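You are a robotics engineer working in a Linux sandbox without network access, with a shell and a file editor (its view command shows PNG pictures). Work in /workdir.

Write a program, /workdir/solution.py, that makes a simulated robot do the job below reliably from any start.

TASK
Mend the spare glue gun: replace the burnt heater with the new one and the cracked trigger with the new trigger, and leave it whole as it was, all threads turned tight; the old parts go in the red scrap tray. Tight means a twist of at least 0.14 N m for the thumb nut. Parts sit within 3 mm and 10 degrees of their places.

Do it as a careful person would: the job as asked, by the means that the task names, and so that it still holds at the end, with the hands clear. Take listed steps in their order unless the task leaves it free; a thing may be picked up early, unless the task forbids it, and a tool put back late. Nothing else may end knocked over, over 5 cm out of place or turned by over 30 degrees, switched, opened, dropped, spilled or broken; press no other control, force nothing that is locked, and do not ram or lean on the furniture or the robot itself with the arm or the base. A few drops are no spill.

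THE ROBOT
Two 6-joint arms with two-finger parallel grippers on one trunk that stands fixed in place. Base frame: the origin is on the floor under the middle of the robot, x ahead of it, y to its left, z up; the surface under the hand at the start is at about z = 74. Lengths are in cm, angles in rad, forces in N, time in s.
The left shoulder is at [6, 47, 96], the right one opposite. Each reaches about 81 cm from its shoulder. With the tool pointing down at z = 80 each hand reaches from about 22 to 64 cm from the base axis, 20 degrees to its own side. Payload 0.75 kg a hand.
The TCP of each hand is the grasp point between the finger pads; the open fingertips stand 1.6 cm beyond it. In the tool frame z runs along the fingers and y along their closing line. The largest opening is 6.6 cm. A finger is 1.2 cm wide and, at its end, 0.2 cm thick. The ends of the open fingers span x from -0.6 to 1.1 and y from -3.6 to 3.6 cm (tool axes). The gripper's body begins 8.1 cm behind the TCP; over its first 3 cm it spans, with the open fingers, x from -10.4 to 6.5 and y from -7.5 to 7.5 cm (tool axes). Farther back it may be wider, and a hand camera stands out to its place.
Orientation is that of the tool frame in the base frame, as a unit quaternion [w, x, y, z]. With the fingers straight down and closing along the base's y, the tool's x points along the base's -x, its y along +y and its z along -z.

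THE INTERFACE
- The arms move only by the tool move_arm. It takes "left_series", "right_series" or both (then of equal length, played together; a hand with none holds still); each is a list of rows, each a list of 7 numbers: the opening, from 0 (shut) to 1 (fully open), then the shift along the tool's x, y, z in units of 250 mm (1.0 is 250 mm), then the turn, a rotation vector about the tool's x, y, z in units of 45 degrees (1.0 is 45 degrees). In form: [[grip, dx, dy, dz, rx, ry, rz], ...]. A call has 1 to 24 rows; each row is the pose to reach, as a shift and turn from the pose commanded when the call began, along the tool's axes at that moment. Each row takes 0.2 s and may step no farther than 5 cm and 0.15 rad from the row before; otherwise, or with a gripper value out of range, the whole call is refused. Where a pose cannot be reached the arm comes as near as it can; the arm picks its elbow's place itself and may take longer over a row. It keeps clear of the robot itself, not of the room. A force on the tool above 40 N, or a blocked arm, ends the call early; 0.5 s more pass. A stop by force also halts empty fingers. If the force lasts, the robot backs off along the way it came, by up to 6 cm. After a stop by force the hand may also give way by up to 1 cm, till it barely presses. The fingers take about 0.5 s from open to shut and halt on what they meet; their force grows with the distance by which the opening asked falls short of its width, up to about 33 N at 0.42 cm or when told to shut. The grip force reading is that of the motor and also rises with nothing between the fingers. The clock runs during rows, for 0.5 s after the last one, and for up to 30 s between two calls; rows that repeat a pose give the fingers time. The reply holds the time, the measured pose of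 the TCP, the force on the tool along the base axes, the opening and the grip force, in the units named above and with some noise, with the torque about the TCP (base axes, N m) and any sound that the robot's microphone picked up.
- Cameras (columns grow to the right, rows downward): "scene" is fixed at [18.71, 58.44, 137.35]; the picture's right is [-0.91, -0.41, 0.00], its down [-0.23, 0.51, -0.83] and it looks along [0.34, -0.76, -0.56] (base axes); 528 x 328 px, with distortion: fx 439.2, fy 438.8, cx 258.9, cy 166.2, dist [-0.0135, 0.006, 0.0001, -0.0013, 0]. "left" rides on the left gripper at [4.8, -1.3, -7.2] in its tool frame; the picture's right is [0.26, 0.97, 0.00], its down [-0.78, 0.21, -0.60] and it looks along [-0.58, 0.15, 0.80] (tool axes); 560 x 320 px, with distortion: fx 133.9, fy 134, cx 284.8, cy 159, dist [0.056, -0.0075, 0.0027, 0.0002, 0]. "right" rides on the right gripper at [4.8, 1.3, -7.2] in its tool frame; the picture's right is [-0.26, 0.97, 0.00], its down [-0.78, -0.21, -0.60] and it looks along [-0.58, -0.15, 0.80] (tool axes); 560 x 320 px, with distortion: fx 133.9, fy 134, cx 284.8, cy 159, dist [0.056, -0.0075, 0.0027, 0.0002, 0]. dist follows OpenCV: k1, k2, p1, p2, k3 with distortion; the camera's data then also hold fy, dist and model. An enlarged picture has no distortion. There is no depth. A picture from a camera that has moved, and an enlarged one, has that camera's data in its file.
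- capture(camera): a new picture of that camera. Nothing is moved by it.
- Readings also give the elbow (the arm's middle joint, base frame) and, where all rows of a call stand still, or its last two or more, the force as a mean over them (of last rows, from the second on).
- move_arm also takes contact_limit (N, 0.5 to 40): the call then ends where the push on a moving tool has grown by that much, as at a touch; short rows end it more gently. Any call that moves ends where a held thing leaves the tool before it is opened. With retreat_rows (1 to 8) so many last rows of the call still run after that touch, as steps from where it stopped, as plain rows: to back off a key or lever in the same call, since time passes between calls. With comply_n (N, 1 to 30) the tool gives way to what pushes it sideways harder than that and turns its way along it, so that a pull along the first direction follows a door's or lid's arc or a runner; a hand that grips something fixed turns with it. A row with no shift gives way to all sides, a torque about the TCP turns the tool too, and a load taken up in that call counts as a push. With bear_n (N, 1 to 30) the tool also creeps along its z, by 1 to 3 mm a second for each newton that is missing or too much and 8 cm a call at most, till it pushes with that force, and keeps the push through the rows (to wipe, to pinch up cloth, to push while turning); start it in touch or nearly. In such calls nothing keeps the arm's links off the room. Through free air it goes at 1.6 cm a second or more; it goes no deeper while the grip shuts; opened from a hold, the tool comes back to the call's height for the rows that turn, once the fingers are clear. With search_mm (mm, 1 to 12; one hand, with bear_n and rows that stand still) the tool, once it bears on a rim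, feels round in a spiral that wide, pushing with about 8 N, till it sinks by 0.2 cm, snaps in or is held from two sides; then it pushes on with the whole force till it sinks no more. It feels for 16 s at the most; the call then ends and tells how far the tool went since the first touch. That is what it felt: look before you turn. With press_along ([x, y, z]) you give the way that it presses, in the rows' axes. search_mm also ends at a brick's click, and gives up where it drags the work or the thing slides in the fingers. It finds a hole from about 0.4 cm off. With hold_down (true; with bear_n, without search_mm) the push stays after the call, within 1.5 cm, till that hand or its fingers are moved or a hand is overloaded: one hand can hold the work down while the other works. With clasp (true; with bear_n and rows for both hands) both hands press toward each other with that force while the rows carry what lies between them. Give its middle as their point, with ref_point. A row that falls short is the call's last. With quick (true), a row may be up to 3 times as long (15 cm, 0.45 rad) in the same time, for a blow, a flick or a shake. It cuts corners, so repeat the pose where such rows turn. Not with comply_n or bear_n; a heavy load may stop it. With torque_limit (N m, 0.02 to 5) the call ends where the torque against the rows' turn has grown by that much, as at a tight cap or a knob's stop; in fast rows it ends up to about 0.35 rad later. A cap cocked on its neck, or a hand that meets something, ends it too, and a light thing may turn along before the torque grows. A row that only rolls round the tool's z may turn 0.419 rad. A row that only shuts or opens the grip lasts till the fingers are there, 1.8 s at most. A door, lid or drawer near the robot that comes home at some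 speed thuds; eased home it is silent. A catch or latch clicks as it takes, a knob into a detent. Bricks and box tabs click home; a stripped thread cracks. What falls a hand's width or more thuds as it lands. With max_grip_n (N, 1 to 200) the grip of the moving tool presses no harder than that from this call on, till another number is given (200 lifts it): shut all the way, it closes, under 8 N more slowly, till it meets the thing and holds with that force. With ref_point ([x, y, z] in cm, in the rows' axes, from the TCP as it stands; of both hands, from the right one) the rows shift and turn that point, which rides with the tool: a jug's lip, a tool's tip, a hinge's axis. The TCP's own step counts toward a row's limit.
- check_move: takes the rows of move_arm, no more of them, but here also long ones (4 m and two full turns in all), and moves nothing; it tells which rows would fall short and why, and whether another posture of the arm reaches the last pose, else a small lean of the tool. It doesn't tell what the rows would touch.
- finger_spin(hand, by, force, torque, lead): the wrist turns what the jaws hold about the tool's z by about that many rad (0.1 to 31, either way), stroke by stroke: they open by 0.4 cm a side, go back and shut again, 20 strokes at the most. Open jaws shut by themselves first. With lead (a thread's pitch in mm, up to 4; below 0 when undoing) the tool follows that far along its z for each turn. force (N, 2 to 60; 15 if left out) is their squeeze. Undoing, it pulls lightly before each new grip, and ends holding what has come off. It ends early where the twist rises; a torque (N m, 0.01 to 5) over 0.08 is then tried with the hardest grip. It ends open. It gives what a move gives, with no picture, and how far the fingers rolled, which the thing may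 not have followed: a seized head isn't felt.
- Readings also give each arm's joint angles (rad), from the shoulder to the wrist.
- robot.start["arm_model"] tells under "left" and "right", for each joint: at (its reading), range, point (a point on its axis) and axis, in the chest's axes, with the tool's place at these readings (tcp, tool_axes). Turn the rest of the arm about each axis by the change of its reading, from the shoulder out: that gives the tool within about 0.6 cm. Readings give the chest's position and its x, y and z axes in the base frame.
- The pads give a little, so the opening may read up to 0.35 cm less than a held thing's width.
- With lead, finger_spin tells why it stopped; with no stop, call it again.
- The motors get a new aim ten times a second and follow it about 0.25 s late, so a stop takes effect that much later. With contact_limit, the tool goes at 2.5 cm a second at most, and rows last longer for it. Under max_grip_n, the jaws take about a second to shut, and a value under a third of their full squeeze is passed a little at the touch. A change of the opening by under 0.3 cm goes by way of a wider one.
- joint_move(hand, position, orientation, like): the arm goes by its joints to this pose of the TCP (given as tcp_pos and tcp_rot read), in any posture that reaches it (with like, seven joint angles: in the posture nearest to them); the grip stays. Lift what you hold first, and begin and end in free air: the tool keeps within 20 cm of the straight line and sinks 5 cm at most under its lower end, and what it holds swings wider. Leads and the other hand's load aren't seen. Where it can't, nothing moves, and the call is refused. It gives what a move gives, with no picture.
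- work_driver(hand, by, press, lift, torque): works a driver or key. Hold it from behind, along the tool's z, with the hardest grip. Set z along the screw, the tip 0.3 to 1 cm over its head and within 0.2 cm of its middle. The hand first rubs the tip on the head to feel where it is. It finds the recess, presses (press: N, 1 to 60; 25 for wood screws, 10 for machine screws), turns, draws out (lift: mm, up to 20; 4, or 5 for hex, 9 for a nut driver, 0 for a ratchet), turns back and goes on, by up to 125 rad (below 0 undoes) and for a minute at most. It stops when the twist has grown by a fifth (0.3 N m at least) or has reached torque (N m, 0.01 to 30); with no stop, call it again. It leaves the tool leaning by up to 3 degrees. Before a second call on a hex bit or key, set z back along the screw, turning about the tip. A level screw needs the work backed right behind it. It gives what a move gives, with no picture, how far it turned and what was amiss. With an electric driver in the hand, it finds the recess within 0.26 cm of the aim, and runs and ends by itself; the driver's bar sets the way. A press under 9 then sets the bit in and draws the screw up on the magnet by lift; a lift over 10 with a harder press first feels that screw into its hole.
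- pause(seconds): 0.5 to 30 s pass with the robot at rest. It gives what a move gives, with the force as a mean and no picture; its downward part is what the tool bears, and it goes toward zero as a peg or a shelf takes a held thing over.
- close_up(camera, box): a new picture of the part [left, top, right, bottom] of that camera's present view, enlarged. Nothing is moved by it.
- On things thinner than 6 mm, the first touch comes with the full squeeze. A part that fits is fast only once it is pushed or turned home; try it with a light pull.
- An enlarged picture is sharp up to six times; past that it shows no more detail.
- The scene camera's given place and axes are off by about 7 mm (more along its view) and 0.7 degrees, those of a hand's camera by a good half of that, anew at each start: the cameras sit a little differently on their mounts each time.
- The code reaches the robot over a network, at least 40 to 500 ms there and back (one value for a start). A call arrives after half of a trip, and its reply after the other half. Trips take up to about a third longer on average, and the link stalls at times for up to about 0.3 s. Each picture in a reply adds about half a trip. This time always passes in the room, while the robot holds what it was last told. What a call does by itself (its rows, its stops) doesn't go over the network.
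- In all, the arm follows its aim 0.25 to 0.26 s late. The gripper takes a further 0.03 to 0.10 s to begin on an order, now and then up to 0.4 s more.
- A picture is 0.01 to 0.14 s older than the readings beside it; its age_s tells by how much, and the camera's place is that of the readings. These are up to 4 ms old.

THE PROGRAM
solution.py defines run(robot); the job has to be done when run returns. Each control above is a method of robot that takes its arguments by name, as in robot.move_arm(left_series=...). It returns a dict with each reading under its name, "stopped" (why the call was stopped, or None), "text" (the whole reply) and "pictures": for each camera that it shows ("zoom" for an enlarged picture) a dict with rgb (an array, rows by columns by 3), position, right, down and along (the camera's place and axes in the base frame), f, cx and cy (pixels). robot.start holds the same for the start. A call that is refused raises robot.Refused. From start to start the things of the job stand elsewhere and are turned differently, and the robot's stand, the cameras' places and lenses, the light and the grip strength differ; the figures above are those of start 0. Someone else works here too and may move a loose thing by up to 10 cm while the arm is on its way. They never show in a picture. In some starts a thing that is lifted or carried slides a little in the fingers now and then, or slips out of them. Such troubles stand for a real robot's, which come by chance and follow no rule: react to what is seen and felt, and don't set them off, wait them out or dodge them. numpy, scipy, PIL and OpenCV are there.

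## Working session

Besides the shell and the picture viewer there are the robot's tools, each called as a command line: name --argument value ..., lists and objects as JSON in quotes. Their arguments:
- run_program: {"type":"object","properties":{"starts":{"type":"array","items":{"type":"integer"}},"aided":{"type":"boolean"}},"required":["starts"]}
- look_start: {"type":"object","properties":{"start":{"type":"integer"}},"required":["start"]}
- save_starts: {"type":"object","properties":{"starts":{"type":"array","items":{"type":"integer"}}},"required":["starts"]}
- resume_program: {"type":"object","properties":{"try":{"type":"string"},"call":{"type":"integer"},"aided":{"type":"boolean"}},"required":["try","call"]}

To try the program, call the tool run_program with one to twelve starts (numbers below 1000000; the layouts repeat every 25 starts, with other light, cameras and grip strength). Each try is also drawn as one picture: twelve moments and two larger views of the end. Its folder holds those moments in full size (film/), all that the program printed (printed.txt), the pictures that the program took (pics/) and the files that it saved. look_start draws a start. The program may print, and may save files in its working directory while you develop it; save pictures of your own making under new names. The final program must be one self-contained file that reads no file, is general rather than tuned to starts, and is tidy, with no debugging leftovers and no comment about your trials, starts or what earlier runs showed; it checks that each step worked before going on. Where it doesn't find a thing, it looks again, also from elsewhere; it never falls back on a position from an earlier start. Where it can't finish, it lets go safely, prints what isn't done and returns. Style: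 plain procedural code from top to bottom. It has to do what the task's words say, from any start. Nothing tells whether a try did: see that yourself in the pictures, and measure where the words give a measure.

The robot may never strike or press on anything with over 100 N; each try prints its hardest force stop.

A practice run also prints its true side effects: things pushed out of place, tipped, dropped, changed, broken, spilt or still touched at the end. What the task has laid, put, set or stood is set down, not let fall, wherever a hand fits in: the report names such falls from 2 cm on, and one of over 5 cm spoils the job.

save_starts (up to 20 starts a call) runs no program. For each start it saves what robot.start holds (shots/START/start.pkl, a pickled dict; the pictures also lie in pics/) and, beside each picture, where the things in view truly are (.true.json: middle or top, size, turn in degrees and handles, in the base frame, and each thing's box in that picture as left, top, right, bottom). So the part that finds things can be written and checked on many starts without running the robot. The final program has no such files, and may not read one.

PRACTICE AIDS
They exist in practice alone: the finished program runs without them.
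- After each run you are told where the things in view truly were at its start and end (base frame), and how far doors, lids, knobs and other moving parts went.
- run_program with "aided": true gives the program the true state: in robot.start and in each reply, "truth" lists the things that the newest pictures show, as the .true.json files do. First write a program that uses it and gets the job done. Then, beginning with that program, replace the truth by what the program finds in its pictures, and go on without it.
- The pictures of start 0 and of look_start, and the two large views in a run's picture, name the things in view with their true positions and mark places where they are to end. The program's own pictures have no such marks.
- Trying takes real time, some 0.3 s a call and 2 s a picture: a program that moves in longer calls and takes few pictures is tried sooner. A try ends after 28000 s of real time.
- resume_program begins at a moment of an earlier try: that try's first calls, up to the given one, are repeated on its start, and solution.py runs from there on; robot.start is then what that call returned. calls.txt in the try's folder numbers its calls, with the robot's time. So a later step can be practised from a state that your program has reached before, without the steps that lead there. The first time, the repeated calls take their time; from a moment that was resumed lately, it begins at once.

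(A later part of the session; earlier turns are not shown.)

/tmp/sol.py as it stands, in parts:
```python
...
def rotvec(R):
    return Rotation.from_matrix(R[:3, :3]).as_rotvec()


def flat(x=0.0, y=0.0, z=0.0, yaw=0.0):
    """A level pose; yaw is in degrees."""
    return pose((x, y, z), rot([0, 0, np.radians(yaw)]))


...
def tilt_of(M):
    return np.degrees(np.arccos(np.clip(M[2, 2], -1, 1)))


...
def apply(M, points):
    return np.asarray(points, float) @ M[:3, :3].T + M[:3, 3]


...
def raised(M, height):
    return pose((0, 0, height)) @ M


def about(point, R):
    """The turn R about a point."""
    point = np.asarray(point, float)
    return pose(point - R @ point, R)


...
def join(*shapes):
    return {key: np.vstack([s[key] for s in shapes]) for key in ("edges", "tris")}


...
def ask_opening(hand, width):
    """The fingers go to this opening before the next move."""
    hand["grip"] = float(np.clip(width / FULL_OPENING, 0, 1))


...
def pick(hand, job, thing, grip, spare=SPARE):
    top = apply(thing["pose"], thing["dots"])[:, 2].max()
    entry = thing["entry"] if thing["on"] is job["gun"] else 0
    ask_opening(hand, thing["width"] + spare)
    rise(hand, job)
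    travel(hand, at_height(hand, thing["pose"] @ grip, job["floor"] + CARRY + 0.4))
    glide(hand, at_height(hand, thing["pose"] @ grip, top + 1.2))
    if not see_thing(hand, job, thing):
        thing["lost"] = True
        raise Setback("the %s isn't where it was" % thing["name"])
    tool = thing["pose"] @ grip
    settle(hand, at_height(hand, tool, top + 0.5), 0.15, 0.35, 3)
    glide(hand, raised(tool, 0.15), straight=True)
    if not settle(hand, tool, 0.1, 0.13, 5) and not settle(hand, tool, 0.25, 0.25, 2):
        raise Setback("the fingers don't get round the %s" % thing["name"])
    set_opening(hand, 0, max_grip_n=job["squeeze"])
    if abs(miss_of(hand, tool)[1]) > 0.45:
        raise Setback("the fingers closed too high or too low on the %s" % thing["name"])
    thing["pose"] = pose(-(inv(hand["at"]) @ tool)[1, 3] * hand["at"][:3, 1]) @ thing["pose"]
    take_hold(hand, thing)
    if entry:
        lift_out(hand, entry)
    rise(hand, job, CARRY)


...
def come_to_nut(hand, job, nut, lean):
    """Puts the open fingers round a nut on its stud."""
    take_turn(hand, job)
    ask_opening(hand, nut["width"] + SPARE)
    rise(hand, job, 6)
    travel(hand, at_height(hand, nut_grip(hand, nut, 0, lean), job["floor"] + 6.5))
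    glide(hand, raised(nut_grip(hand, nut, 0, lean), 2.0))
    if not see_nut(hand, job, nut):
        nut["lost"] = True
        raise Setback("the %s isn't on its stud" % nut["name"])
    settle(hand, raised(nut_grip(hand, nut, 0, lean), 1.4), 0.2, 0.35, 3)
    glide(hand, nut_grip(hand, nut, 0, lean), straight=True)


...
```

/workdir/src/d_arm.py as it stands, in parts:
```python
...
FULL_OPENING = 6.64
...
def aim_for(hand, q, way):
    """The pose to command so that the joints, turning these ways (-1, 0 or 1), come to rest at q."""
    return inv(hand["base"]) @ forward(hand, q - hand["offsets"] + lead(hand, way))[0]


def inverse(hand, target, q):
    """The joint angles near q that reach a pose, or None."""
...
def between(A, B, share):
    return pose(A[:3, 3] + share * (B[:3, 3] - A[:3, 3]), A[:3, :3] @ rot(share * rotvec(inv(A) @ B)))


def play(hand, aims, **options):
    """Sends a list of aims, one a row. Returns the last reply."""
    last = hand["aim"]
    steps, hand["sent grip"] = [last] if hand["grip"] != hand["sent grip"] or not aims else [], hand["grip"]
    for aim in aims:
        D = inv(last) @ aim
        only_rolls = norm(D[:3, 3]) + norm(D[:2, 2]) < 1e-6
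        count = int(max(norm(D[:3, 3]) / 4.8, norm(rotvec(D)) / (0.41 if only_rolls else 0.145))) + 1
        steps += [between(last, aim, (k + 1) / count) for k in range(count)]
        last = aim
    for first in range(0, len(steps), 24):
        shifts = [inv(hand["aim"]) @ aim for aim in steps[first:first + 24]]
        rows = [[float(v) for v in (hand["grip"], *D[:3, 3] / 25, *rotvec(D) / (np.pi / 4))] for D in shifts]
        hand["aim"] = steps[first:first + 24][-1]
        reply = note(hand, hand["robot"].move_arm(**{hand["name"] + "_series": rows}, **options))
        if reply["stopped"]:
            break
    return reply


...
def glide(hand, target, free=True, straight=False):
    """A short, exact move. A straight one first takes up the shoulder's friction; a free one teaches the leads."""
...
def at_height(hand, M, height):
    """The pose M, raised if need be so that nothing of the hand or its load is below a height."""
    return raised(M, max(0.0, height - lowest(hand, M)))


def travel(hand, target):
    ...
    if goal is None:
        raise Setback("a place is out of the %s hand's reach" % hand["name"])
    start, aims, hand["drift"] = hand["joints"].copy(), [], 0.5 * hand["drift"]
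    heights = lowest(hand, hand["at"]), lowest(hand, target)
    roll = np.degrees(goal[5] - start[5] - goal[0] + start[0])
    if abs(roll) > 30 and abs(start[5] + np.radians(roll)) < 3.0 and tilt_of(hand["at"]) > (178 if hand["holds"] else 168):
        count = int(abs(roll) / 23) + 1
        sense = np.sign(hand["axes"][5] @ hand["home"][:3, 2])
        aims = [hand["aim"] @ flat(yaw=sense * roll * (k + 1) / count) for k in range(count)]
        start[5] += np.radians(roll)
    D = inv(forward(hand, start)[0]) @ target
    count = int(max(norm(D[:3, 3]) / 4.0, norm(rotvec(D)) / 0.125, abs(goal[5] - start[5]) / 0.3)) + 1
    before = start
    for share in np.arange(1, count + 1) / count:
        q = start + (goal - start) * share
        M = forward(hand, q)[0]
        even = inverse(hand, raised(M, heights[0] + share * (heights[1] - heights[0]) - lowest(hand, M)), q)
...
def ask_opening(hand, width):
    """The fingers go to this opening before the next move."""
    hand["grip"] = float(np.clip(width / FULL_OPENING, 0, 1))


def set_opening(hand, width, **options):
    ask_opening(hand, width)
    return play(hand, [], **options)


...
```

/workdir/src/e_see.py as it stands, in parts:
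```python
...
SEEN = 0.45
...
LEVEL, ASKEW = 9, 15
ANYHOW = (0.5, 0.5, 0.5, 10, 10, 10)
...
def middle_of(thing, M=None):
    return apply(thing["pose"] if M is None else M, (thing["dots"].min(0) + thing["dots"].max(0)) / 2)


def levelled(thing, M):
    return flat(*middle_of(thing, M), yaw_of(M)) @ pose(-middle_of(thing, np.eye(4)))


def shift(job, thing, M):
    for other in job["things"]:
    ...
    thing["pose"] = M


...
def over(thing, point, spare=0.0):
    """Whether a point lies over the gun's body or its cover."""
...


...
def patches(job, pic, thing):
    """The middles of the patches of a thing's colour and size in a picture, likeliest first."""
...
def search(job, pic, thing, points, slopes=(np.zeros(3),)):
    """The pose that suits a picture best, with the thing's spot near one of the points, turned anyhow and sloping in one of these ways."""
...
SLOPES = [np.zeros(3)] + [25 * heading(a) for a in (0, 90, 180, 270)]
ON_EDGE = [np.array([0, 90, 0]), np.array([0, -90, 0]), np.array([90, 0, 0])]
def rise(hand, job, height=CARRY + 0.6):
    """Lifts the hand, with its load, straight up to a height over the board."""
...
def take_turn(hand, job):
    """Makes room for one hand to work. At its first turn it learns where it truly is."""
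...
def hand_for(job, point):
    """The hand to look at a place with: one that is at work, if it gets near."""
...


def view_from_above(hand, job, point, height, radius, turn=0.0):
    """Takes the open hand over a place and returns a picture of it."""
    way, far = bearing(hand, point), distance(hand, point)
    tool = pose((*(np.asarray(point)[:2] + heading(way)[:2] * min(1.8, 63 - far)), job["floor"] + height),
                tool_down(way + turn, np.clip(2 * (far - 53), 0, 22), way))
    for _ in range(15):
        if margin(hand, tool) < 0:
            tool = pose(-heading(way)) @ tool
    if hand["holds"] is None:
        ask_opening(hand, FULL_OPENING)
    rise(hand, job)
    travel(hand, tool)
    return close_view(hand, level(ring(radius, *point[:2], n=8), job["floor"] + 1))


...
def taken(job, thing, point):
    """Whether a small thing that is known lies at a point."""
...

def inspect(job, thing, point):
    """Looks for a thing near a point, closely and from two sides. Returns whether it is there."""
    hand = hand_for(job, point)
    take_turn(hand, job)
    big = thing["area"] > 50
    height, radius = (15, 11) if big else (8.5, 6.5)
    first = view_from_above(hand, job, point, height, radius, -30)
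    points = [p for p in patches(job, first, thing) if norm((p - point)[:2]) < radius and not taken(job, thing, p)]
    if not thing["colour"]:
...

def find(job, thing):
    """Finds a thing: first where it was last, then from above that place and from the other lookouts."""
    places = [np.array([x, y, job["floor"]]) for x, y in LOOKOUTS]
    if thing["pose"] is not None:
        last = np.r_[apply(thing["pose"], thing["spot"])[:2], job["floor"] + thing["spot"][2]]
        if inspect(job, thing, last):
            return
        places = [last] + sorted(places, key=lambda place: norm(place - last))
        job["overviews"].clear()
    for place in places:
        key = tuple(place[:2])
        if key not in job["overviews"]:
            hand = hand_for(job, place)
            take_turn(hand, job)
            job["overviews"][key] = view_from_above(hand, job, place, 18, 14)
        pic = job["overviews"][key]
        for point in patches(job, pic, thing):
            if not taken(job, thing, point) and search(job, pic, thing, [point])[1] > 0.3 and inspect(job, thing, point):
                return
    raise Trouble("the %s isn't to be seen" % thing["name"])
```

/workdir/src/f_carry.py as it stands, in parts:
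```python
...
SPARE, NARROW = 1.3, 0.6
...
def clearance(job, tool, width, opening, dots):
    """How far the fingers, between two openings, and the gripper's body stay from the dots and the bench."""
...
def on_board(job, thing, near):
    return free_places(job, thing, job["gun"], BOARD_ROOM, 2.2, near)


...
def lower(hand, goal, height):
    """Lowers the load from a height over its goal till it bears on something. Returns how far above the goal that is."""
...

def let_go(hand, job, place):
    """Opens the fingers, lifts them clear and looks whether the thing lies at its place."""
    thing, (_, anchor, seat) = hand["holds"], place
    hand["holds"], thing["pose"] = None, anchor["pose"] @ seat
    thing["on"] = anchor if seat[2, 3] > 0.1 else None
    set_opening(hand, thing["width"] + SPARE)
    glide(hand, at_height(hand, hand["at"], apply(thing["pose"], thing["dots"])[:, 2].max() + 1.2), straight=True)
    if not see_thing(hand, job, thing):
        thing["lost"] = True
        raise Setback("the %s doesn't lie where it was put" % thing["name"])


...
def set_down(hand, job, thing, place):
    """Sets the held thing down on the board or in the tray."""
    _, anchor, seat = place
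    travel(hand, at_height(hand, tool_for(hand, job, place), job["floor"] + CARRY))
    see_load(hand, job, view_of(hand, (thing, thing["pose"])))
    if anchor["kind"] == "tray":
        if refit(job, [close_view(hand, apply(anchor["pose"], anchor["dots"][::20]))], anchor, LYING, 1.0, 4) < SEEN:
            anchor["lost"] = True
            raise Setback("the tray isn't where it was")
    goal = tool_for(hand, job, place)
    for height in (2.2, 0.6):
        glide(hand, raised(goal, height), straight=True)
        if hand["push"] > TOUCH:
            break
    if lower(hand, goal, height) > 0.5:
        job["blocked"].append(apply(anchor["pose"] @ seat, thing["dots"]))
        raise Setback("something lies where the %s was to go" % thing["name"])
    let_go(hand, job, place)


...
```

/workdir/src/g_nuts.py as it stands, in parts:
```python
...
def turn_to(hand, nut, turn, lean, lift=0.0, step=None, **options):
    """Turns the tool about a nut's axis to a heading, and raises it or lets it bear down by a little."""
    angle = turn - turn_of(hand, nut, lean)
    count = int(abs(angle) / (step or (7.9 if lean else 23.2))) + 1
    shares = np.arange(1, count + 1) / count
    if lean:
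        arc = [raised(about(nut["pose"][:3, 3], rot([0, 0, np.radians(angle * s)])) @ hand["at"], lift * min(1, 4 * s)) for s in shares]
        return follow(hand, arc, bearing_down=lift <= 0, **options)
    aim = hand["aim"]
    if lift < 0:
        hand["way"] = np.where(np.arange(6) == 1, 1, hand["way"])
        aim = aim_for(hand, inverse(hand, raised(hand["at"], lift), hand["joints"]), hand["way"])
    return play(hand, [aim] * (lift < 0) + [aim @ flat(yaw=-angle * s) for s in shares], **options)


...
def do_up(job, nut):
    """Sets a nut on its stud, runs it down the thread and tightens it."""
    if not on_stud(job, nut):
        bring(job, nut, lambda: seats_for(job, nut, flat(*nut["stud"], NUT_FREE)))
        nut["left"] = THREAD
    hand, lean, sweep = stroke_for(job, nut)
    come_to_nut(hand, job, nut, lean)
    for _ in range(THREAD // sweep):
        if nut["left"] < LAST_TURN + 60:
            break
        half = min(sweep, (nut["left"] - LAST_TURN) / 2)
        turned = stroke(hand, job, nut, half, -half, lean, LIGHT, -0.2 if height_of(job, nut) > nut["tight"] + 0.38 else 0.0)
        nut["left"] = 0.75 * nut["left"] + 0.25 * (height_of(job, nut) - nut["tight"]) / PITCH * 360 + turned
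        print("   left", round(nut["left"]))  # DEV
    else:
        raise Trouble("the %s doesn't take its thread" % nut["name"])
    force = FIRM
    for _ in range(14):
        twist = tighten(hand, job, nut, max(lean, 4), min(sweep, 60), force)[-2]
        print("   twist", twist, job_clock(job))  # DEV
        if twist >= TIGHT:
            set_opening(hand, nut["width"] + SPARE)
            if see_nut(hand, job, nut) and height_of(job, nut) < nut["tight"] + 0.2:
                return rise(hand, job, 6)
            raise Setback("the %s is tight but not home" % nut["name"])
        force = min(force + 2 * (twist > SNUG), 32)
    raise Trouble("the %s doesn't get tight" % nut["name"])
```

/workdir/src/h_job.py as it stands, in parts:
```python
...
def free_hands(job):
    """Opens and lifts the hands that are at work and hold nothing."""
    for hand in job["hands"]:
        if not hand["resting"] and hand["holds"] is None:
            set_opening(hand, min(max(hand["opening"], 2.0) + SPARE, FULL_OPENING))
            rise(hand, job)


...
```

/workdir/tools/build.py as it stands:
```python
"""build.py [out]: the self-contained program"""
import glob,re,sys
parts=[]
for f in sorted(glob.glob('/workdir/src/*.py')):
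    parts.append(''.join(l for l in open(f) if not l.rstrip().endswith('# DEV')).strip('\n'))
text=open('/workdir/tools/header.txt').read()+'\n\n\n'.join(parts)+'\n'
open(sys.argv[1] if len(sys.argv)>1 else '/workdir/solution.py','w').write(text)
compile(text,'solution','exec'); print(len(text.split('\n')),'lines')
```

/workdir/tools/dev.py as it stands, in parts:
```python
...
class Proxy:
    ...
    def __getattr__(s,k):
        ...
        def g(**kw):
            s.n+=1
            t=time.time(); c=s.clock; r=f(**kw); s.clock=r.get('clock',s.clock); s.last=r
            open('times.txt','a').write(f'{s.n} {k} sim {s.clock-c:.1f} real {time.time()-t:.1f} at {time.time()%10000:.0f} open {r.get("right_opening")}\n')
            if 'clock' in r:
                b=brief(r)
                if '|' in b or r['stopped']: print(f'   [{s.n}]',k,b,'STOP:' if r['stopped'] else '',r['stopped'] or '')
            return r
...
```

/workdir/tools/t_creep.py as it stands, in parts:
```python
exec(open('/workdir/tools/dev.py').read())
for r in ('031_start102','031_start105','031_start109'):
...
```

```bash
cd /workdir && python3 - <<'E'
def sub(f,a,b,n=1):
    s=open(f).read(); assert s.count(a)==n,(f,a,s.count(a)); open(f,'w').write(s.replace(a,b))
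d='src/d_arm.py'
sub(d,'''def play(hand, aims, **options):
    """Sends a list of aims, one a row. Returns the last reply."""
    last = hand["aim"]
    steps, hand["sent grip"] = [last] if hand["grip"] != hand["sent grip"] or not aims else [], hand["grip"]
    for aim in aims:
        D = inv(last) @ aim
        only_rolls = norm(D[:3, 3]) + norm(D[:2, 2]) < 1e-6
        count = int(max(norm(D[:3, 3]) / 4.8, norm(rotvec(D)) / (0.41 if only_rolls else 0.145))) + 1
        steps += [between(last, aim, (k + 1) / count) for k in range(count)]
        last = aim
    for first in range(0, len(steps), 24):
        shifts = [inv(hand["aim"]) @ aim for aim in steps[first:first + 24]]
        rows = [[float(v) for v in (hand["grip"], *D[:3, 3] / 25, *rotvec(D) / (np.pi / 4))] for D in shifts]
        hand["aim"] = steps[first:first + 24][-1]
''','''def at_ease(hand):
    """The aim with which friction holds every joint where it is."""
    return aim_for(hand, hand["joints"], np.zeros(6))


def play(hand, aims, **options):
    """Sends a list of aims, one a row; a new opening comes first, with the arm at ease. Returns the last reply."""
    goals = [(hand["grip"], aim) for aim in aims]
    if hand["grip"] != hand["sent grip"] or not aims:
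        goals = [(hand["sent grip"], at_ease(hand)), (hand["grip"], at_ease(hand))] + goals
    last, steps, hand["sent grip"] = hand["aim"], [], hand["grip"]
    for grip, aim in goals:
        D = inv(last) @ aim
        only_rolls = norm(D[:3, 3]) + norm(D[:2, 2]) < 1e-6
        count = int(max(norm(D[:3, 3]) / 4.8, norm(rotvec(D)) / (0.41 if only_rolls else 0.145))) + 1
        steps += [(grip, between(last, aim, (k + 1) / count)) for k in range(count)]
        last = aim
    for first in range(0, len(steps), 24):
        shifts = [(grip, inv(hand["aim"]) @ aim) for grip, aim in steps[first:first + 24]]
        rows = [[float(v) for v in (grip, *D[:3, 3] / 25, *rotvec(D) / (np.pi / 4))] for grip, D in shifts]
        hand["aim"] = steps[first:first + 24][-1][1]
''')
sub(d,'''    hand["grip"] = float(np.clip(width / FULL_OPENING, 0, 1))
''','''    hand["grip"] = float(np.clip(width / FULL_OPENING, 0, 1))
    if hand["grip"] != hand["sent grip"]:
        hand["way"] = np.zeros(6)
''')
sub(d,'''        aims = [hand["aim"] @ flat(yaw=sense * roll''','''        aims = [at_ease(hand) @ flat(yaw=sense * roll''')
g='src/g_nuts.py'
sub(g,'''    aim = hand["aim"]
    if lift < 0:
        hand["way"] = np.where(np.arange(6) == 1, 1, hand["way"])
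        aim = aim_for(hand, inverse(hand, raised(hand["at"], lift), hand["joints"]), hand["way"])
    return play(hand, [aim] * (lift < 0) + [aim @ flat(yaw=-angle * s) for s in shares], **options)''',
'''    hand["way"] = (np.arange(6) == 1) * float(lift < 0)
    aim = aim_for(hand, inverse(hand, raised(hand["at"], min(lift, 0)), hand["joints"]), hand["way"])
    return play(hand, [aim] * (lift < 0) + [aim @ flat(yaw=-angle * s) for s in shares], **options)''')
sub(g,'''            set_opening(hand, nut["width"] + SPARE)
''','''            open_up(hand, job, nut["width"])
''')
f='src/f_carry.py'
sub(f,'''def let_go(hand, job, place):''','''def open_up(hand, job, width):
    """Opens the fingers from a thing of some width, but not so far that they spread against the gun's walls."""
    gun, tool = job["gun"], raised(hand["at"], -0.15)
    walls = np.zeros((1, 3)) if gun["lost"] else apply(gun["pose"], gun["dots"])
    opening = width + next((spare for spare in (SPARE, 0.95) if clearance(job, tool, width, width + spare, walls) > 0.1), NARROW)
    set_opening(hand, opening)
    if hand["opening"] < min(opening, FULL_OPENING) - 0.22:
        set_opening(hand, hand["opening"] - 0.35)


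def let_go(hand, job, place):''')
sub(f,'''    set_opening(hand, thing["width"] + SPARE)
    glide(hand, at_height(hand, hand["at"]''','''    open_up(hand, job, thing["width"])
    glide(hand, at_height(hand, hand["at"]''')
sub(f,'''                set_opening(hand, thing["width"] + SPARE)
    raise''','''                open_up(hand, job, thing["width"])
    raise''')
sub(f,'''    if lower(hand, goal, height) > 0.5:
        job["blocked"].append(apply(anchor["pose"] @ seat, thing["dots"]))
        raise''','''    if lower(hand, goal, height) > (1.0 if anchor["kind"] == "tray" else 0.55):
        if anchor["kind"] == "tray":
            anchor["lost"] = True
        else:
            job["blocked"].append(apply(anchor["pose"] @ seat, thing["dots"]))
        raise''')
sub(f,'BOARD_ROOM, 2.2, near','BOARD_ROOM, 2.4, near')
sub('src/h_job.py','''            set_opening(hand, min(max(hand["opening"], 2.0) + SPARE, FULL_OPENING))
''','''            if hand["sent grip"] == 0:
                open_up(hand, job, max(hand["opening"], 1.0))
''')
e='src/e_see.py'
s=open(e).read()
a=s.index('def inspect('); b=s.index('def find(')
s=s[:a]+'''def spot_in(job, pic, thing, point, radius):
    """The pose of a thing near a point that suits a picture best, and how well."""
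    points = [p for p in patches(job, pic, thing) if norm((p - point)[:2]) < radius and not taken(job, thing, p)]
    if not thing["colour"]:
        points = [point + (x, y, 0) for x in (-2.4, 0, 2.4) for y in (-2.4, 0, 2.4)]
    elif thing["kind"] == "cover":
        points.append(point)
    best = search(job, pic, thing, points)
    if best[1] < 0.62 and "grip" in thing:
        best = max(best, search(job, pic, thing, points, SLOPES + ON_EDGE * (thing["area"] < 50)), key=lambda t: t[1])
    return best


def inspect(job, thing, point):
    """Looks for a thing near a point, closely and from two sides. Returns whether it is there."""
    hand, big = hand_for(job, point), thing["area"] > 50
    height, radius = (15, 11) if big else (8.5, 6.5)
    take_turn(hand, job)
    first = view_from_above(hand, job, point, height, radius, -30)
    M, score = spot_in(job, first, thing, point, radius)
    if score < 0.35:
        return False
    shape = GUN if thing["kind"] == "body" else thing["shape"]
    second = view_from_above(hand, job, middle_of(thing, M), height, radius, 30)
    if hand["trued"]:
        guesses = [M, spot_in(job, second, thing, apply(M, thing["spot"]), radius / 2)[0]]
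        M, score = max([fit([second, first], shape, guess, ANYHOW, reach=14) for guess in guesses if guess is not None], key=lambda t: t[1])
    else:
        M, score = fit([second], shape, M, ANYHOW, 2.0, 5, reach=14)
    print("   inspect", thing["name"], ps(M), round(tilt_of(M)), round(score, 2))  # DEV
    if score < SEEN:
        return False
    M = min([M @ about(middle_of(thing, np.eye(4)), rot([np.radians(roll), 0, 0])) for roll in thing["rolls"]], key=tilt_of)
    if tilt_of(M) < (3.5 if thing["kind"] == "cover" else LEVEL) or "grip" not in thing:
        M = levelled(thing, M)
    if thing["pose"] is None:
        thing["pose"] = M
    shift(job, thing, M)
    gun = job["gun"]
    thing["lost"], thing["on"] = False, gun if thing is not gun and over(gun, middle_of(thing)) else None
    return True


'''+s[b:]
open(e,'w').write(s)
E
sed -n '/^def find/,$p' src/e_see.py; grep -n "last = " src/e_see.py
```

```text
def find(job, thing):
    """Finds a thing: first where it was last, then from above that place and from the other lookouts."""
    places = [np.array([x, y, job["floor"]]) for x, y in LOOKOUTS]
    if thing["pose"] is not None:
        last = np.r_[apply(thing["pose"], thing["spot"])[:2], job["floor"] + thing["spot"][2]]
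        if inspect(job, thing, last):
            return
        places = [last] + sorted(places, key=lambda place: norm(place - last))
        job["overviews"].clear()
    for place in places:
        key = tuple(place[:2])
        if key not in job["overviews"]:
            hand = hand_for(job, place)
            take_turn(hand, job)
            job["overviews"][key] = view_from_above(hand, job, place, 18, 14)
        pic = job["overviews"][key]
        for point in patches(job, pic, thing):
            if not taken(job, thing, point) and search(job, pic, thing, [point])[1] > 0.3 and inspect(job, thing, point):
                return
    raise Trouble("the %s isn't to be seen" % thing["name"])
275:        last = np.r_[apply(thing["pose"], thing["spot"])[:2], job["floor"] + thing["spot"][2]]
```

```bash
cd /workdir && python3 - <<'E'
def sub(f,a,b,n=1):
    s=open(f).read(); assert s.count(a)==n,(f,a,s.count(a)); open(f,'w').write(s.replace(a,b))
sub('src/e_see.py','''    if hand["holds"] is None:
        ask_opening(hand, FULL_OPENING)
    rise(hand, job)
''','''    rise(hand, job)
    if hand["holds"] is None:
        ask_opening(hand, FULL_OPENING)
''')
sub('src/e_see.py','''    ask_opening(hand, FULL_OPENING)
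    for out''','''    rise(hand, job)
    ask_opening(hand, FULL_OPENING)
    for out''')
sub('src/f_carry.py','''    ask_opening(hand, thing["width"] + spare)
    rise(hand, job)
''','''    rise(hand, job)
    ask_opening(hand, thing["width"] + spare)
''')
sub('src/g_nuts.py','''    ask_opening(hand, nut["width"] + SPARE)
    rise(hand, job, 6)
''','''    rise(hand, job, 6)
    ask_opening(hand, nut["width"] + SPARE)
''')
sub('tools/dev.py',"""                if '|' in b or r['stopped']:""","""                b=' | '.join(x for x in b.split(' | ') if 'stops so far' not in x)
                if '|' in b or r['stopped']:""")
E
python3 tools/build.py /tmp/sol.py
```

```text
1824 lines
```

run_program --starts '[103,104,134,113]'

```text
start 103: the program ran to its end; ended at 475 s after 180 calls; force stops 0; side effects: none; picture: runs/032_start103/film.png
truly, at the start (base frame, cm): new heater middle [31.4, -11.2, 76.2], turned 89.0 degrees; new trigger middle [53.2, -18.2, 76.2], turned 135.0 degrees; glue gun cover middle [43.2, -0.7, 77.3], turned -90.0 degrees; thumb nut middle [49.4, -1.5, 78.7], turned -90.0 degrees; thumb nut middle [38.8, -6.2, 78.7], turned -90.0 degrees; burnt heater middle [48.2, 4.4, 76.5], turned -90.0 degrees; cracked trigger middle [43.2, -1.6, 76.4], turned -90.0 degrees; red scrap tray top [33.5, -28.5, 75.6], turned 90.0 degrees; red scrap tray middle [33.5, -28.5, 76.4], turned -90.0 degrees; beige project board middle [40.5, 0.0, 75.0], turned -90.0 degrees; glue gun body middle [43.2, -0.8, 77.1], turned -90.0 degrees; glue gun leaflet middle [71.9, 3.8, 87.3], turned -82.0 degrees
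truly, at the end (base frame, cm): new heater middle [31.4, -11.2, 76.2], turned 89.0 degrees; new trigger middle [53.2, -18.2, 76.2], turned 135.0 degrees; glue gun cover middle [43.5, -1.2, 77.8], turned -86.0 degrees; thumb nut middle [49.6, -1.4, 79.8], turned 36.0 degrees; thumb nut middle [39.4, -6.9, 79.5], turned -86.0 degrees; burnt heater middle [48.1, 4.2, 76.7], turned -86.0 degrees; cracked trigger middle [43.5, -2.2, 77.0], turned -85.0 degrees; red scrap tray top [33.5, -28.5, 75.6], turned 90.0 degrees; red scrap tray middle [33.5, -28.5, 76.4], turned -90.0 degrees
-0.02] [0.19 0.19] 1.9 1.5 291.4
   left 240 196
   gun [41.67  0.3  75.1 ] rv[  0.1   0.1 -89.9] 0.89
   nut [0.774 6.143 3.356] 0.54
   stroke [ 0.04 -0.09] [ 0.08 -0.1 ] 1.83 0.0 304.8
   left 120 97
   gun [41.65  0.31 75.1 ] rv[  0.1   0.1 -90.1] 0.93
   nut [0.77  6.14  3.383] 0.57
   stroke [0.09 0.05] [0.11 0.22] 1.95 1.0 317.1
   left 0 -25
   gun [41.69  0.29 75.11] rv[  0.1   0.1 -89.9] 0.91
   nut [0.771 6.145 3.411] 0.56
   stroke [ 0.08 -0.07] [ 0.03 -0.08] 1.84 0.1 330.4
   left -120 -151
   gun [41.64  0.26 75.11] rv[  0.1   0.1 -90. ] 0.92
   nut [0.759 6.147 3.436] 0.58
   stroke [0.15 0.1 ] [0.27 0.35] 1.91 0.8 342.9
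   left -240 -263
   stayed 0.8012600012159853 followed 0.8573044711636351
   gun [41.64  0.32 75.11] rv[  0.1   0.1 -90. ] 0.9
   nut [0.775 6.143 3.431] 0.59
   stroke [0.12 0.11] [ 0.28 -0.04] 1.8 0.1 362.0
   left -20 -241
   gun [41.71  0.39 75.09] rv[  0.1   0.1 -89.6] 0.9
   nut [0.764 6.146 3.437] 0.54
   stroke [ 0.04 -0.06] [ 0.14 -0.19] 1.85 -0.8 376.4
   left -139 -267
   gun [41.74  0.35 75.08] rv[  0.1   0.1 -89.5] 0.92
   nut [0.761 6.145 3.442] 0.56
   stroke [0.05 0.08] [ 0.16 -0.11] 1.89 0.2 390.0
   left -259 -289
   stayed 0.5192071074765042 followed 0.7059453141300092
   gun [41.65  0.35 75.08] rv[  0.1   0.1 -90.1] 0.87
   nut [0.764 6.145 3.442] 0.59
   stroke [ 0.1  -0.01] [ 0.49 -0.01] 1.83 -0.1 412.2
   left -19 -288
   gun [41.7   0.33 75.07] rv[  0.1   0.1 -89.5] 0.92
   nut [0.765 6.145 3.437] 0.54
   stroke [0.09 0.05] [ 0.14 -0.08] 1.88 -0.4 427.0
   left -139 -267
   gun [41.71  0.34 75.08] rv[  0.1   0.  -89.5] 0.92
   nut [0.763 6.144 3.445] 0.56
   stroke [0.13 0.1 ] [ 0.37 -0.03] 1.82 -0.2 439.2
   left -258 -304
   stayed 0.32895178910278194 followed 0.5769534914398445
   gun [41.71  0.34 75.08] rv[  0.    0.  -89.5] 0.21
Again: the gun doesn't show under the upper nut
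   gun [41.71  0.34 75.08] rv[  0.    0.  -89.5] 0.31
Again: the gun doesn't show under the upper nut
   gun [41.71  0.34 75.08] rv[  0.    0.  -89.5] 0.32
Again: the gun doesn't show under the upper nut
   gun [41.71  0.34 75.08] rv[  0.    0.  -89.5] 0.3
Again: the gun doesn't show under the upper nut
Stopped: the gun doesn't show under the upper nut.
Not done: take off the upper nut, take off the lower nut, take off the cover, take off the link, scrap the burnt heater, scrap the cracked trigger, put in the new heater, put in the new trigger, put back the link, put back the cover, do up the upper nut, do up the lower nut

start 104: the program ran to its end; ended at 1030 s after 690 calls; force stops 0; side effects: none; picture: runs/032_start104/film.png
truly, at the start (base frame, cm): new heater middle [47.4, -28.4, 76.2], turned -101.0 degrees; new trigger middle [48.1, -39.6, 76.2], turned 5.0 degrees; glue gun cover middle [43.2, -5.7, 77.3], turned -90.0 degrees; thumb nut middle [49.4, -6.5, 78.7], turned -90.0 degrees; thumb nut middle [38.8, -11.2, 78.7], turned -90.0 degrees; burnt heater middle [48.2, -0.6, 76.5], turned -90.0 degrees; cracked trigger middle [43.2, -6.6, 76.4], turned -90.0 degrees; red scrap tray top [36.3, -29.5, 75.6], turned 79.0 degrees; beige project board middle [40.5, -5.0, 75.0], turned -90.0 degrees; glue gun body middle [43.2, -5.8, 77.1], turned -90.0 degrees; red scrap tray middle [36.3, -29.5, 76.4], turned -101.0 degrees; glue gun leaflet middle [72.5, -7.0, 87.3], turned -98.0 degrees
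truly, at the end (base frame, cm): new heater middle [48.2, -0.7, 76.5], turned -91.0 degrees; new trigger middle [43.2, -6.5, 76.4], turned -93.0 degrees; glue gun cover middle [43.3, -5.7, 77.3], turned -91.0 degrees; thumb nut middle [49.4, -6.6, 78.7], turned -164.0 degrees; thumb nut middle [38.7, -11.1, 78.7], turned 67.0 degrees; burnt heater middle [37.7, -26.1, 76.6], turned -11.0 degrees; cracked trigger middle [37.0, -33.8, 76.6], turned -71.0 degrees; red scrap tray top [36.3, -29.5, 75.6], turned 79.0 degrees; red scrap tray middle [36.3, -29.5, 76.4], turned -101.0 degrees; glue gun body middle [43.2, -5.7, 77.1], turned -91.0 degrees
 rv[ -0.    0.  -91.9] 0.98
   nut [ 5.496 -4.441  3.301] 0.63
   stroke [0.14 0.03] [ 0.03 -0.21] 1.93 4.0 930.9
   left 1289
   gun [44.03 -5.83 75.16] rv[ -0.    0.  -91.9] 0.98
   nut [ 5.493 -4.438  3.225] 0.63
   stroke [0.01 0.03] [0.02 0.01] 1.81 -0.2 940.7
   left 993
   gun [44.   -5.8  75.16] rv[ -0.   0. -92.] 0.98
   nut [ 5.491 -4.44   3.164] 0.6
   stroke [0.15 0.1 ] [0.08 0.09] 1.92 0.1 949.9
   left 702
   gun [44.   -5.81 75.16] rv[ -0.   0. -92.] 0.98
   nut [ 5.491 -4.437  3.09 ] 0.59
   stroke [0.03 0.19] [0.07 0.22] 1.78 -0.6 960.5
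   left 400
   gun [43.92 -5.74 75.17] rv[ -0.    0.1 -92.2] 0.67
   nut [ 5.459 -4.436  2.94 ] 0.69
   stroke [ 0.04 -0.11] [ 0.35 -0.08] 1.9 1.1 968.4
   left 185
   gun [43.92 -5.79 75.16] rv[ -0.    0.1 -91.8] 0.71
   nut [ 5.461 -4.444  2.926] 0.69
   stroke [0.11 0.15] [0.12 0.15] 1.89 4.9 976.5
   step 41 0.04 1.89 [ 0.05 -0.  ] -2.6
   step 28 0.06 1.89 [ 0.08 -0.  ] -2.7
   step 15 0.03 1.89 [0.13 0.01] -0.1
   step 2 0.01 1.89 [ 0.16 -0.01] 0.8
   step -11 0.02 1.89 [ 0.21 -0.02] 1.7
   step -24 0.04 1.89 [ 0.26 -0.02] 1.8
   step -37 0.01 1.89 [ 0.26 -0.02] 2.8
   step -50 0.04 1.89 [ 0.25 -0.02] 2.2
   step -60 0.01 1.89 [ 0.29 -0.  ] -0.6
   twist 0.04 986.1
   gun [43.9  -5.9  75.16] rv[ -0.    0.1 -91.3] 0.68
   nut [ 5.454 -4.447  2.885] 0.76
   stroke [0.1  0.04] [0.08 0.  ] 1.75 5.1 994.5
   step 41 0.02 1.75 [0.09 0.02] -3.3
   step 28 0.02 1.75 [0.1  0.02] -3.8
   step 15 0.02 1.75 [0.11 0.06] -5.7
   step 2 0.01 1.75 [0.14 0.04] 0.8
   step -11 0.05 1.75 [0.14 0.04] -0.2
   step -24 0.02 1.75 [0.15 0.03] 1.8
   step -37 0.04 1.75 [0.2  0.02] 1.2
   step -50 0.0 1.75 [ 0.22 -0.  ] 1.8
   step -60 0.0 1.75 [ 0.23 -0.02] 0.7
   twist 0.04 1004.0
   gun [43.9  -5.91 75.17] rv[ -0.    0.  -91.3] 0.66
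   nut [ 5.454 -4.438  2.873] 0.71
   stroke [ 0.17 -0.16] [ 0.25 -0.11] 1.87 8.2 1011.4
   step 41 0.04 1.87 [ 0.12 -0.02] -3.5
   step 28 0.03 1.87 [0.13 0.01] -3.9
   step 15 0.1 1.87 [0.12 0.02] -6.1
   step 2 0.13 1.87 [0.16 0.06] -4.7
   step -4 0.18 1.88 [ 0.14 -0.02] 0.9
   step -10 0.16 1.92 [ 0.08 -0.02] -0.3
   step -16 0.1 1.88 [ 0.04 -0.01] 0.0
   step -29 0.0 1.84 [ 0.1  -0.01] 3.1
   step -42 0.21 1.78 [ 0.12 -0.02] 2.7
   step -48 0.29 1.78 [ 0.13 -0.02] 1.3
   step -54 0.34 1.78 [ 0.12 -0.02] 1.7
   twist 0.29 1022.7
   gun [43.98 -5.82 75.17] rv[ -0.1   0.  -92. ] 0.67
   nut [ 5.499 -4.473  2.986] 0.59
## checkpoint 00 at call 688, t=1026.2
   next:   
The glue gun is mended.

start 134: the program ran to its end; ended at 867 s after 632 calls; force stops 0; side effects: none; picture: runs/032_start134/film.png
truly, at the start (base frame, cm): new heater middle [52.5, 3.2, 76.2], turned 115.0 degrees; new trigger middle [45.4, -4.2, 76.2], turned -157.0 degrees; glue gun cover middle [38.2, 8.8, 77.3], turned -45.0 degrees; thumb nut middle [43.1, 12.7, 78.7], turned -45.0 degrees; thumb nut middle [38.9, 1.8, 78.7], turned -45.0 degrees; burnt heater middle [38.0, 16.0, 76.5], turned -45.0 degrees; cracked trigger middle [38.8, 8.2, 76.4], turned -45.0 degrees; red scrap tray top [61.6, -9.8, 75.6], turned 104.0 degrees; glue gun body middle [38.2, 8.8, 77.1], turned -45.0 degrees; beige project board middle [35.7, 7.4, 75.0], turned -45.0 degrees; glue gun leaflet middle [64.6, 21.1, 87.3], turned -43.0 degrees
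truly, at the end (base frame, cm): new trigger middle [38.8, 8.2, 76.4], turned -45.0 degrees; glue gun cover middle [38.2, 8.9, 77.3], turned -46.0 degrees; thumb nut middle [43.1, 12.6, 78.7], turned 119.0 degrees; thumb nut middle [38.8, 1.8, 78.7], turned 106.0 degrees; burnt heater middle [61.9, -12.9, 76.6], turned -166.0 degrees; cracked trigger middle [59.2, -8.1, 76.6], turned -16.0 degrees; red scrap tray top [61.6, -9.8, 75.6], turned 104.0 degrees; green club t-shirt middle [43.0, 72.8, 77.5]; glue gun leaflet middle [64.6, 21.1, 87.3], turned -43.0 degrees; glue gun body middle [38.2, 8.9, 77.1], turned -46.0 degrees; beige project board middle [35.7, 7.4, 75.0], turned -45.0 degrees
1
   left 1877
   gun [39.07  8.67 75.12] rv[  0.    0.1 -46.2] 0.71
   nut [ 5.457 -4.433  3.373] 0.67
   stroke [0.06 0.08] [ 0.02 -0.17] 1.82 3.7 765.7
   left 1591
   gun [39.04  8.63 75.12] rv[  0.    0.1 -46. ] 0.73
   nut [ 5.456 -4.44   3.3  ] 0.65
   stroke [ 0.05 -0.02] [ 0.01 -0.24] 1.95 3.3 775.4
   left 1294
   gun [39.06  8.61 75.11] rv[  0.    0.1 -45.8] 0.74
   nut [ 5.459 -4.443  3.249] 0.65
   stroke [ 0.07 -0.15] [ 0.14 -0.21] 1.8 0.6 784.8
   left 1016
   gun [39.09  8.74 75.12] rv[  0.    0.1 -46.4] 0.73
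   nut [ 5.458 -4.441  3.181] 0.65
   stroke [0.12 0.16] [0.16 0.33] 1.92 0.3 795.0
   left 730
   gun [39.09  8.64 75.12] rv[  0.    0.1 -45.7] 0.69
   nut [ 5.457 -4.436  3.107] 0.67
   stroke [ 0.02 -0.17] [ 0.09 -0.13] 1.83 0.2 804.4
   left 432
   gun [39.1   8.73 75.11] rv[ -0.    0.  -46.3] 0.72
   nut [ 5.47  -4.457  3.071] 0.63
   stroke [ 0.13 -0.11] [ 0.11 -0.16] 1.82 0.3 811.2
   left 316
   gun [39.04  8.68 75.14] rv[ -0.    0.  -46.5] 0.73
   nut [ 5.463 -4.464  3.04 ] 0.7
   stroke [0.07 0.03] [0.08 0.01] 1.78 7.5 821.1
   step 41 0.05 1.79 [ 0.06 -0.01] -2.2
   step 28 0.03 1.79 [0.03 0.01] -3.1
   step 15 0.04 1.79 [0.03 0.01] -4.3
   step 2 -0.02 1.79 [0.04 0.01] -2.9
   step -11 0.01 1.79 [0.06 0.01] 2.7
   step -24 0.03 1.79 [ 0.06 -0.01] 1.1
   step -37 0.01 1.79 [ 0.08 -0.01] 1.5
   step -50 0.03 1.79 [0.08 0.02] 1.1
   step -60 0.03 1.79 [0.1  0.02] 3.4
   twist 0.04 829.6
   gun [39.03  8.67 75.13] rv[  0.   0. -46.] 0.72
   nut [ 5.462 -4.458  2.984] 0.67
   stroke [ 0.04 -0.1 ] [ 0.04 -0.11] 1.89 7.1 837.7
   step 41 0.05 1.89 [ 0.03 -0.  ] -3.8
   step 28 -0.02 1.89 [0.07 0.02] -2.5
   step 15 -0.03 1.89 [0.03 0.01] -1.6
   step 2 0.01 1.89 [0.11 0.01] -2.2
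   step -11 0.01 1.89 [0.06 0.03] 1.1
   step -24 0.03 1.89 [0.05 0.01] 3.3
   step -37 0.01 1.89 [0.   0.03] 3.3
   step -50 0.04 1.89 [0.02 0.02] 1.7
   step -60 0.02 1.89 [0.05 0.01] 1.5
   twist 0.04 846.2
   gun [39.08  8.68 75.13] rv[  0.    0.  -46.1] 0.73
   nut [ 5.462 -4.461  2.962] 0.68
   stroke [ 0.09 -0.14] [ 0.09 -0.04] 1.88 8.2 853.2
   step 41 0.11 1.86 [ 0.09 -0.03] -2.1
   step 28 0.11 1.8 [0.02 0.01] -2.5
   step 15 0.13 1.79 [ 0.04 -0.01] -1.1
   step 9 0.19 1.79 [ 0.03 -0.  ] -3.8
   step 3 0.27 1.79 [0.05 0.01] -1.3
   step -3 0.27 1.79 [0.05 0.02] -2.3
   twist 0.27 858.6
   gun [39.03  8.72 75.11] rv[ -0.   -0.  -46.4] 0.71
   nut [ 5.463 -4.443  2.96 ] 0.62
## checkpoint 00 at call 630, t=861.7
   next:   
The glue gun is mended.

start 113: the program ran to its end; ended at 1217 s after 765 calls; force stops 0; side effects: none; picture: runs/032_start113/film.png
truly, at the start (base frame, cm): new heater middle [32.5, -11.4, 76.2], turned -83.0 degrees; new trigger middle [54.3, 5.7, 76.2], turned -175.0 degrees; glue gun cover middle [43.3, -0.7, 77.3], turned -90.0 degrees; thumb nut middle [49.4, -1.5, 78.7], turned -90.0 degrees; thumb nut middle [38.8, -6.2, 78.7], turned -90.0 degrees; burnt heater middle [48.2, 4.4, 76.5], turned -90.0 degrees; cracked trigger middle [43.2, -1.6, 76.4], turned -90.0 degrees; red scrap tray top [33.5, -28.5, 75.6], turned 90.0 degrees; beige project board middle [40.5, 0.0, 75.0], turned -90.0 degrees; glue gun body middle [43.3, -0.7, 77.1], turned -90.0 degrees; red scrap tray middle [33.5, -28.5, 76.4], turned -90.0 degrees
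truly, at the end (base frame, cm): new heater middle [48.2, 4.4, 76.5], turned -91.0 degrees; new trigger middle [43.2, -1.7, 76.5], turned -87.0 degrees; glue gun cover middle [43.2, -0.7, 77.3], turned -91.0 degrees; thumb nut middle [49.4, -1.6, 78.7], turned 27.0 degrees; thumb nut middle [38.7, -6.1, 78.7], turned 107.0 degrees; burnt heater middle [34.2, -24.9, 76.6], turned 0.0 degrees; cracked trigger middle [35.7, -31.8, 76.6], turned -92.0 degrees; red scrap tray top [33.5, -28.5, 75.6], turned 90.0 degrees; red scrap tray middle [33.5, -28.5, 76.4], turned -90.0 degrees
stroke [ 0.1  -0.14] [ 0.22 -0.05] 1.82 -0.1 1128.2
   left 552
   gun [43.47  0.07 75.14] rv[  0.    0.  -90.6] 0.98
   nut [ 5.45  -4.436  3.071] 0.61
   stroke [ 0.04 -0.16] [ 0.04 -0.23] 1.81 -0.1 1138.4
   left 269
   gun [43.4  -0.02 75.11] rv[  0.1   0.1 -90.1] 0.6
   nut [ 5.445 -4.424  3.053] 0.69
   stroke [ 0.04 -0.12] [ 0.15 -0.14] 1.89 4.6 1150.7
   step 41 0.01 1.89 [ 0.12 -0.05] -3.9
   step 28 -0.02 1.89 [ 0.11 -0.06] -4.0
   step 15 0.02 1.89 [ 0.1  -0.03] -3.1
   step 2 0.0 1.89 [ 0.08 -0.03] -3.7
   step -11 0.0 1.89 [ 0.07 -0.03] -2.3
   step -24 0.0 1.88 [0.05 0.03] 0.2
   step -37 0.03 1.88 [ 0.08 -0.08] 0.9
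   step -50 0.03 1.88 [ 0.07 -0.09] -0.4
   step -60 -0.01 1.88 [ 0.06 -0.06] 0.0
   twist 0.03 1159.5
   gun [43.4  -0.01 75.16] rv[  0.1   0.1 -90. ] 0.55
   nut [ 5.445 -4.419  3.024] 0.75
   stroke [0.05 0.13] [0.09 0.13] 1.77 7.3 1168.5
   step 41 0.01 1.77 [ 0.04 -0.01] -2.2
   step 28 0.0 1.77 [ 0.04 -0.  ] -3.5
   step 15 0.01 1.77 [ 0.04 -0.  ] -3.7
   step 2 0.02 1.77 [ 0.03 -0.01] -4.0
   step -11 0.03 1.77 [0.04 0.  ] 1.1
   step -24 0.02 1.77 [ 0.04 -0.03] 0.3
   step -37 -0.01 1.77 [ 0.07 -0.02] 0.0
   step -50 0.03 1.77 [ 0.06 -0.03] 0.0
   step -60 0.03 1.77 [ 0.03 -0.04] 0.5
   twist 0.03 1177.3
   gun [43.41  0.01 75.17] rv[  0.1   0.1 -90.2] 0.56
   nut [ 5.439 -4.419  2.986] 0.73
   stroke [0.13 0.11] [0.13 0.11] 1.87 3.9 1184.7
   step 41 -0.01 1.87 [ 0.07 -0.02] -4.5
   step 28 0.01 1.87 [ 0.01 -0.03] -3.6
   step 15 -0.01 1.87 [ 0.04 -0.06] 0.8
   step 2 0.0 1.87 [ 0.01 -0.05] -1.4
   step -11 0.02 1.87 [ 0.06 -0.02] -2.2
   step -24 0.03 1.87 [ 0.01 -0.05] 0.2
   step -37 0.03 1.87 [ 0.01 -0.07] 1.0
   step -50 0.02 1.87 [ 0.03 -0.09] 0.9
   step -60 0.03 1.87 [ 0.05 -0.1 ] 1.4
   twist 0.03 1193.4
   gun [43.44  0.03 75.17] rv[  0.1   0.1 -90.5] 0.56
   nut [ 5.439 -4.423  2.954] 0.68
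   stroke [0.16 0.05] [0.2  0.04] 1.88 7.7 1200.4
   step 41 -0.01 1.88 [ 0.07 -0.01] -2.0
   step 28 0.0 1.87 [ 0.08 -0.01] -2.7
   step 15 0.01 1.87 [ 0.05 -0.01] 0.5
   step 2 0.02 1.87 [ 0.03 -0.03] -0.1
   step -11 0.03 1.87 [ 0.01 -0.01] 0.4
   step -24 0.02 1.82 [ 0.08 -0.03] 1.3
   step -37 0.09 1.77 [ 0.07 -0.04] 0.0
   step -50 0.19 1.77 [ 0.07 -0.02] 0.3
   step -56 0.26 1.76 [ 0.09 -0.02] 0.1
   step -60 0.25 1.76 [ 0.09 -0.03] 2.7
   twist 0.25 1210.0
   gun [43.49  0.05 75.12] rv[  0.1  -0.  -90.7] 0.62
   nut [ 5.438 -4.451  3.038] 0.66
## checkpoint 00 at call 763, t=1212.9
   next:   
The glue gun is mended.
```

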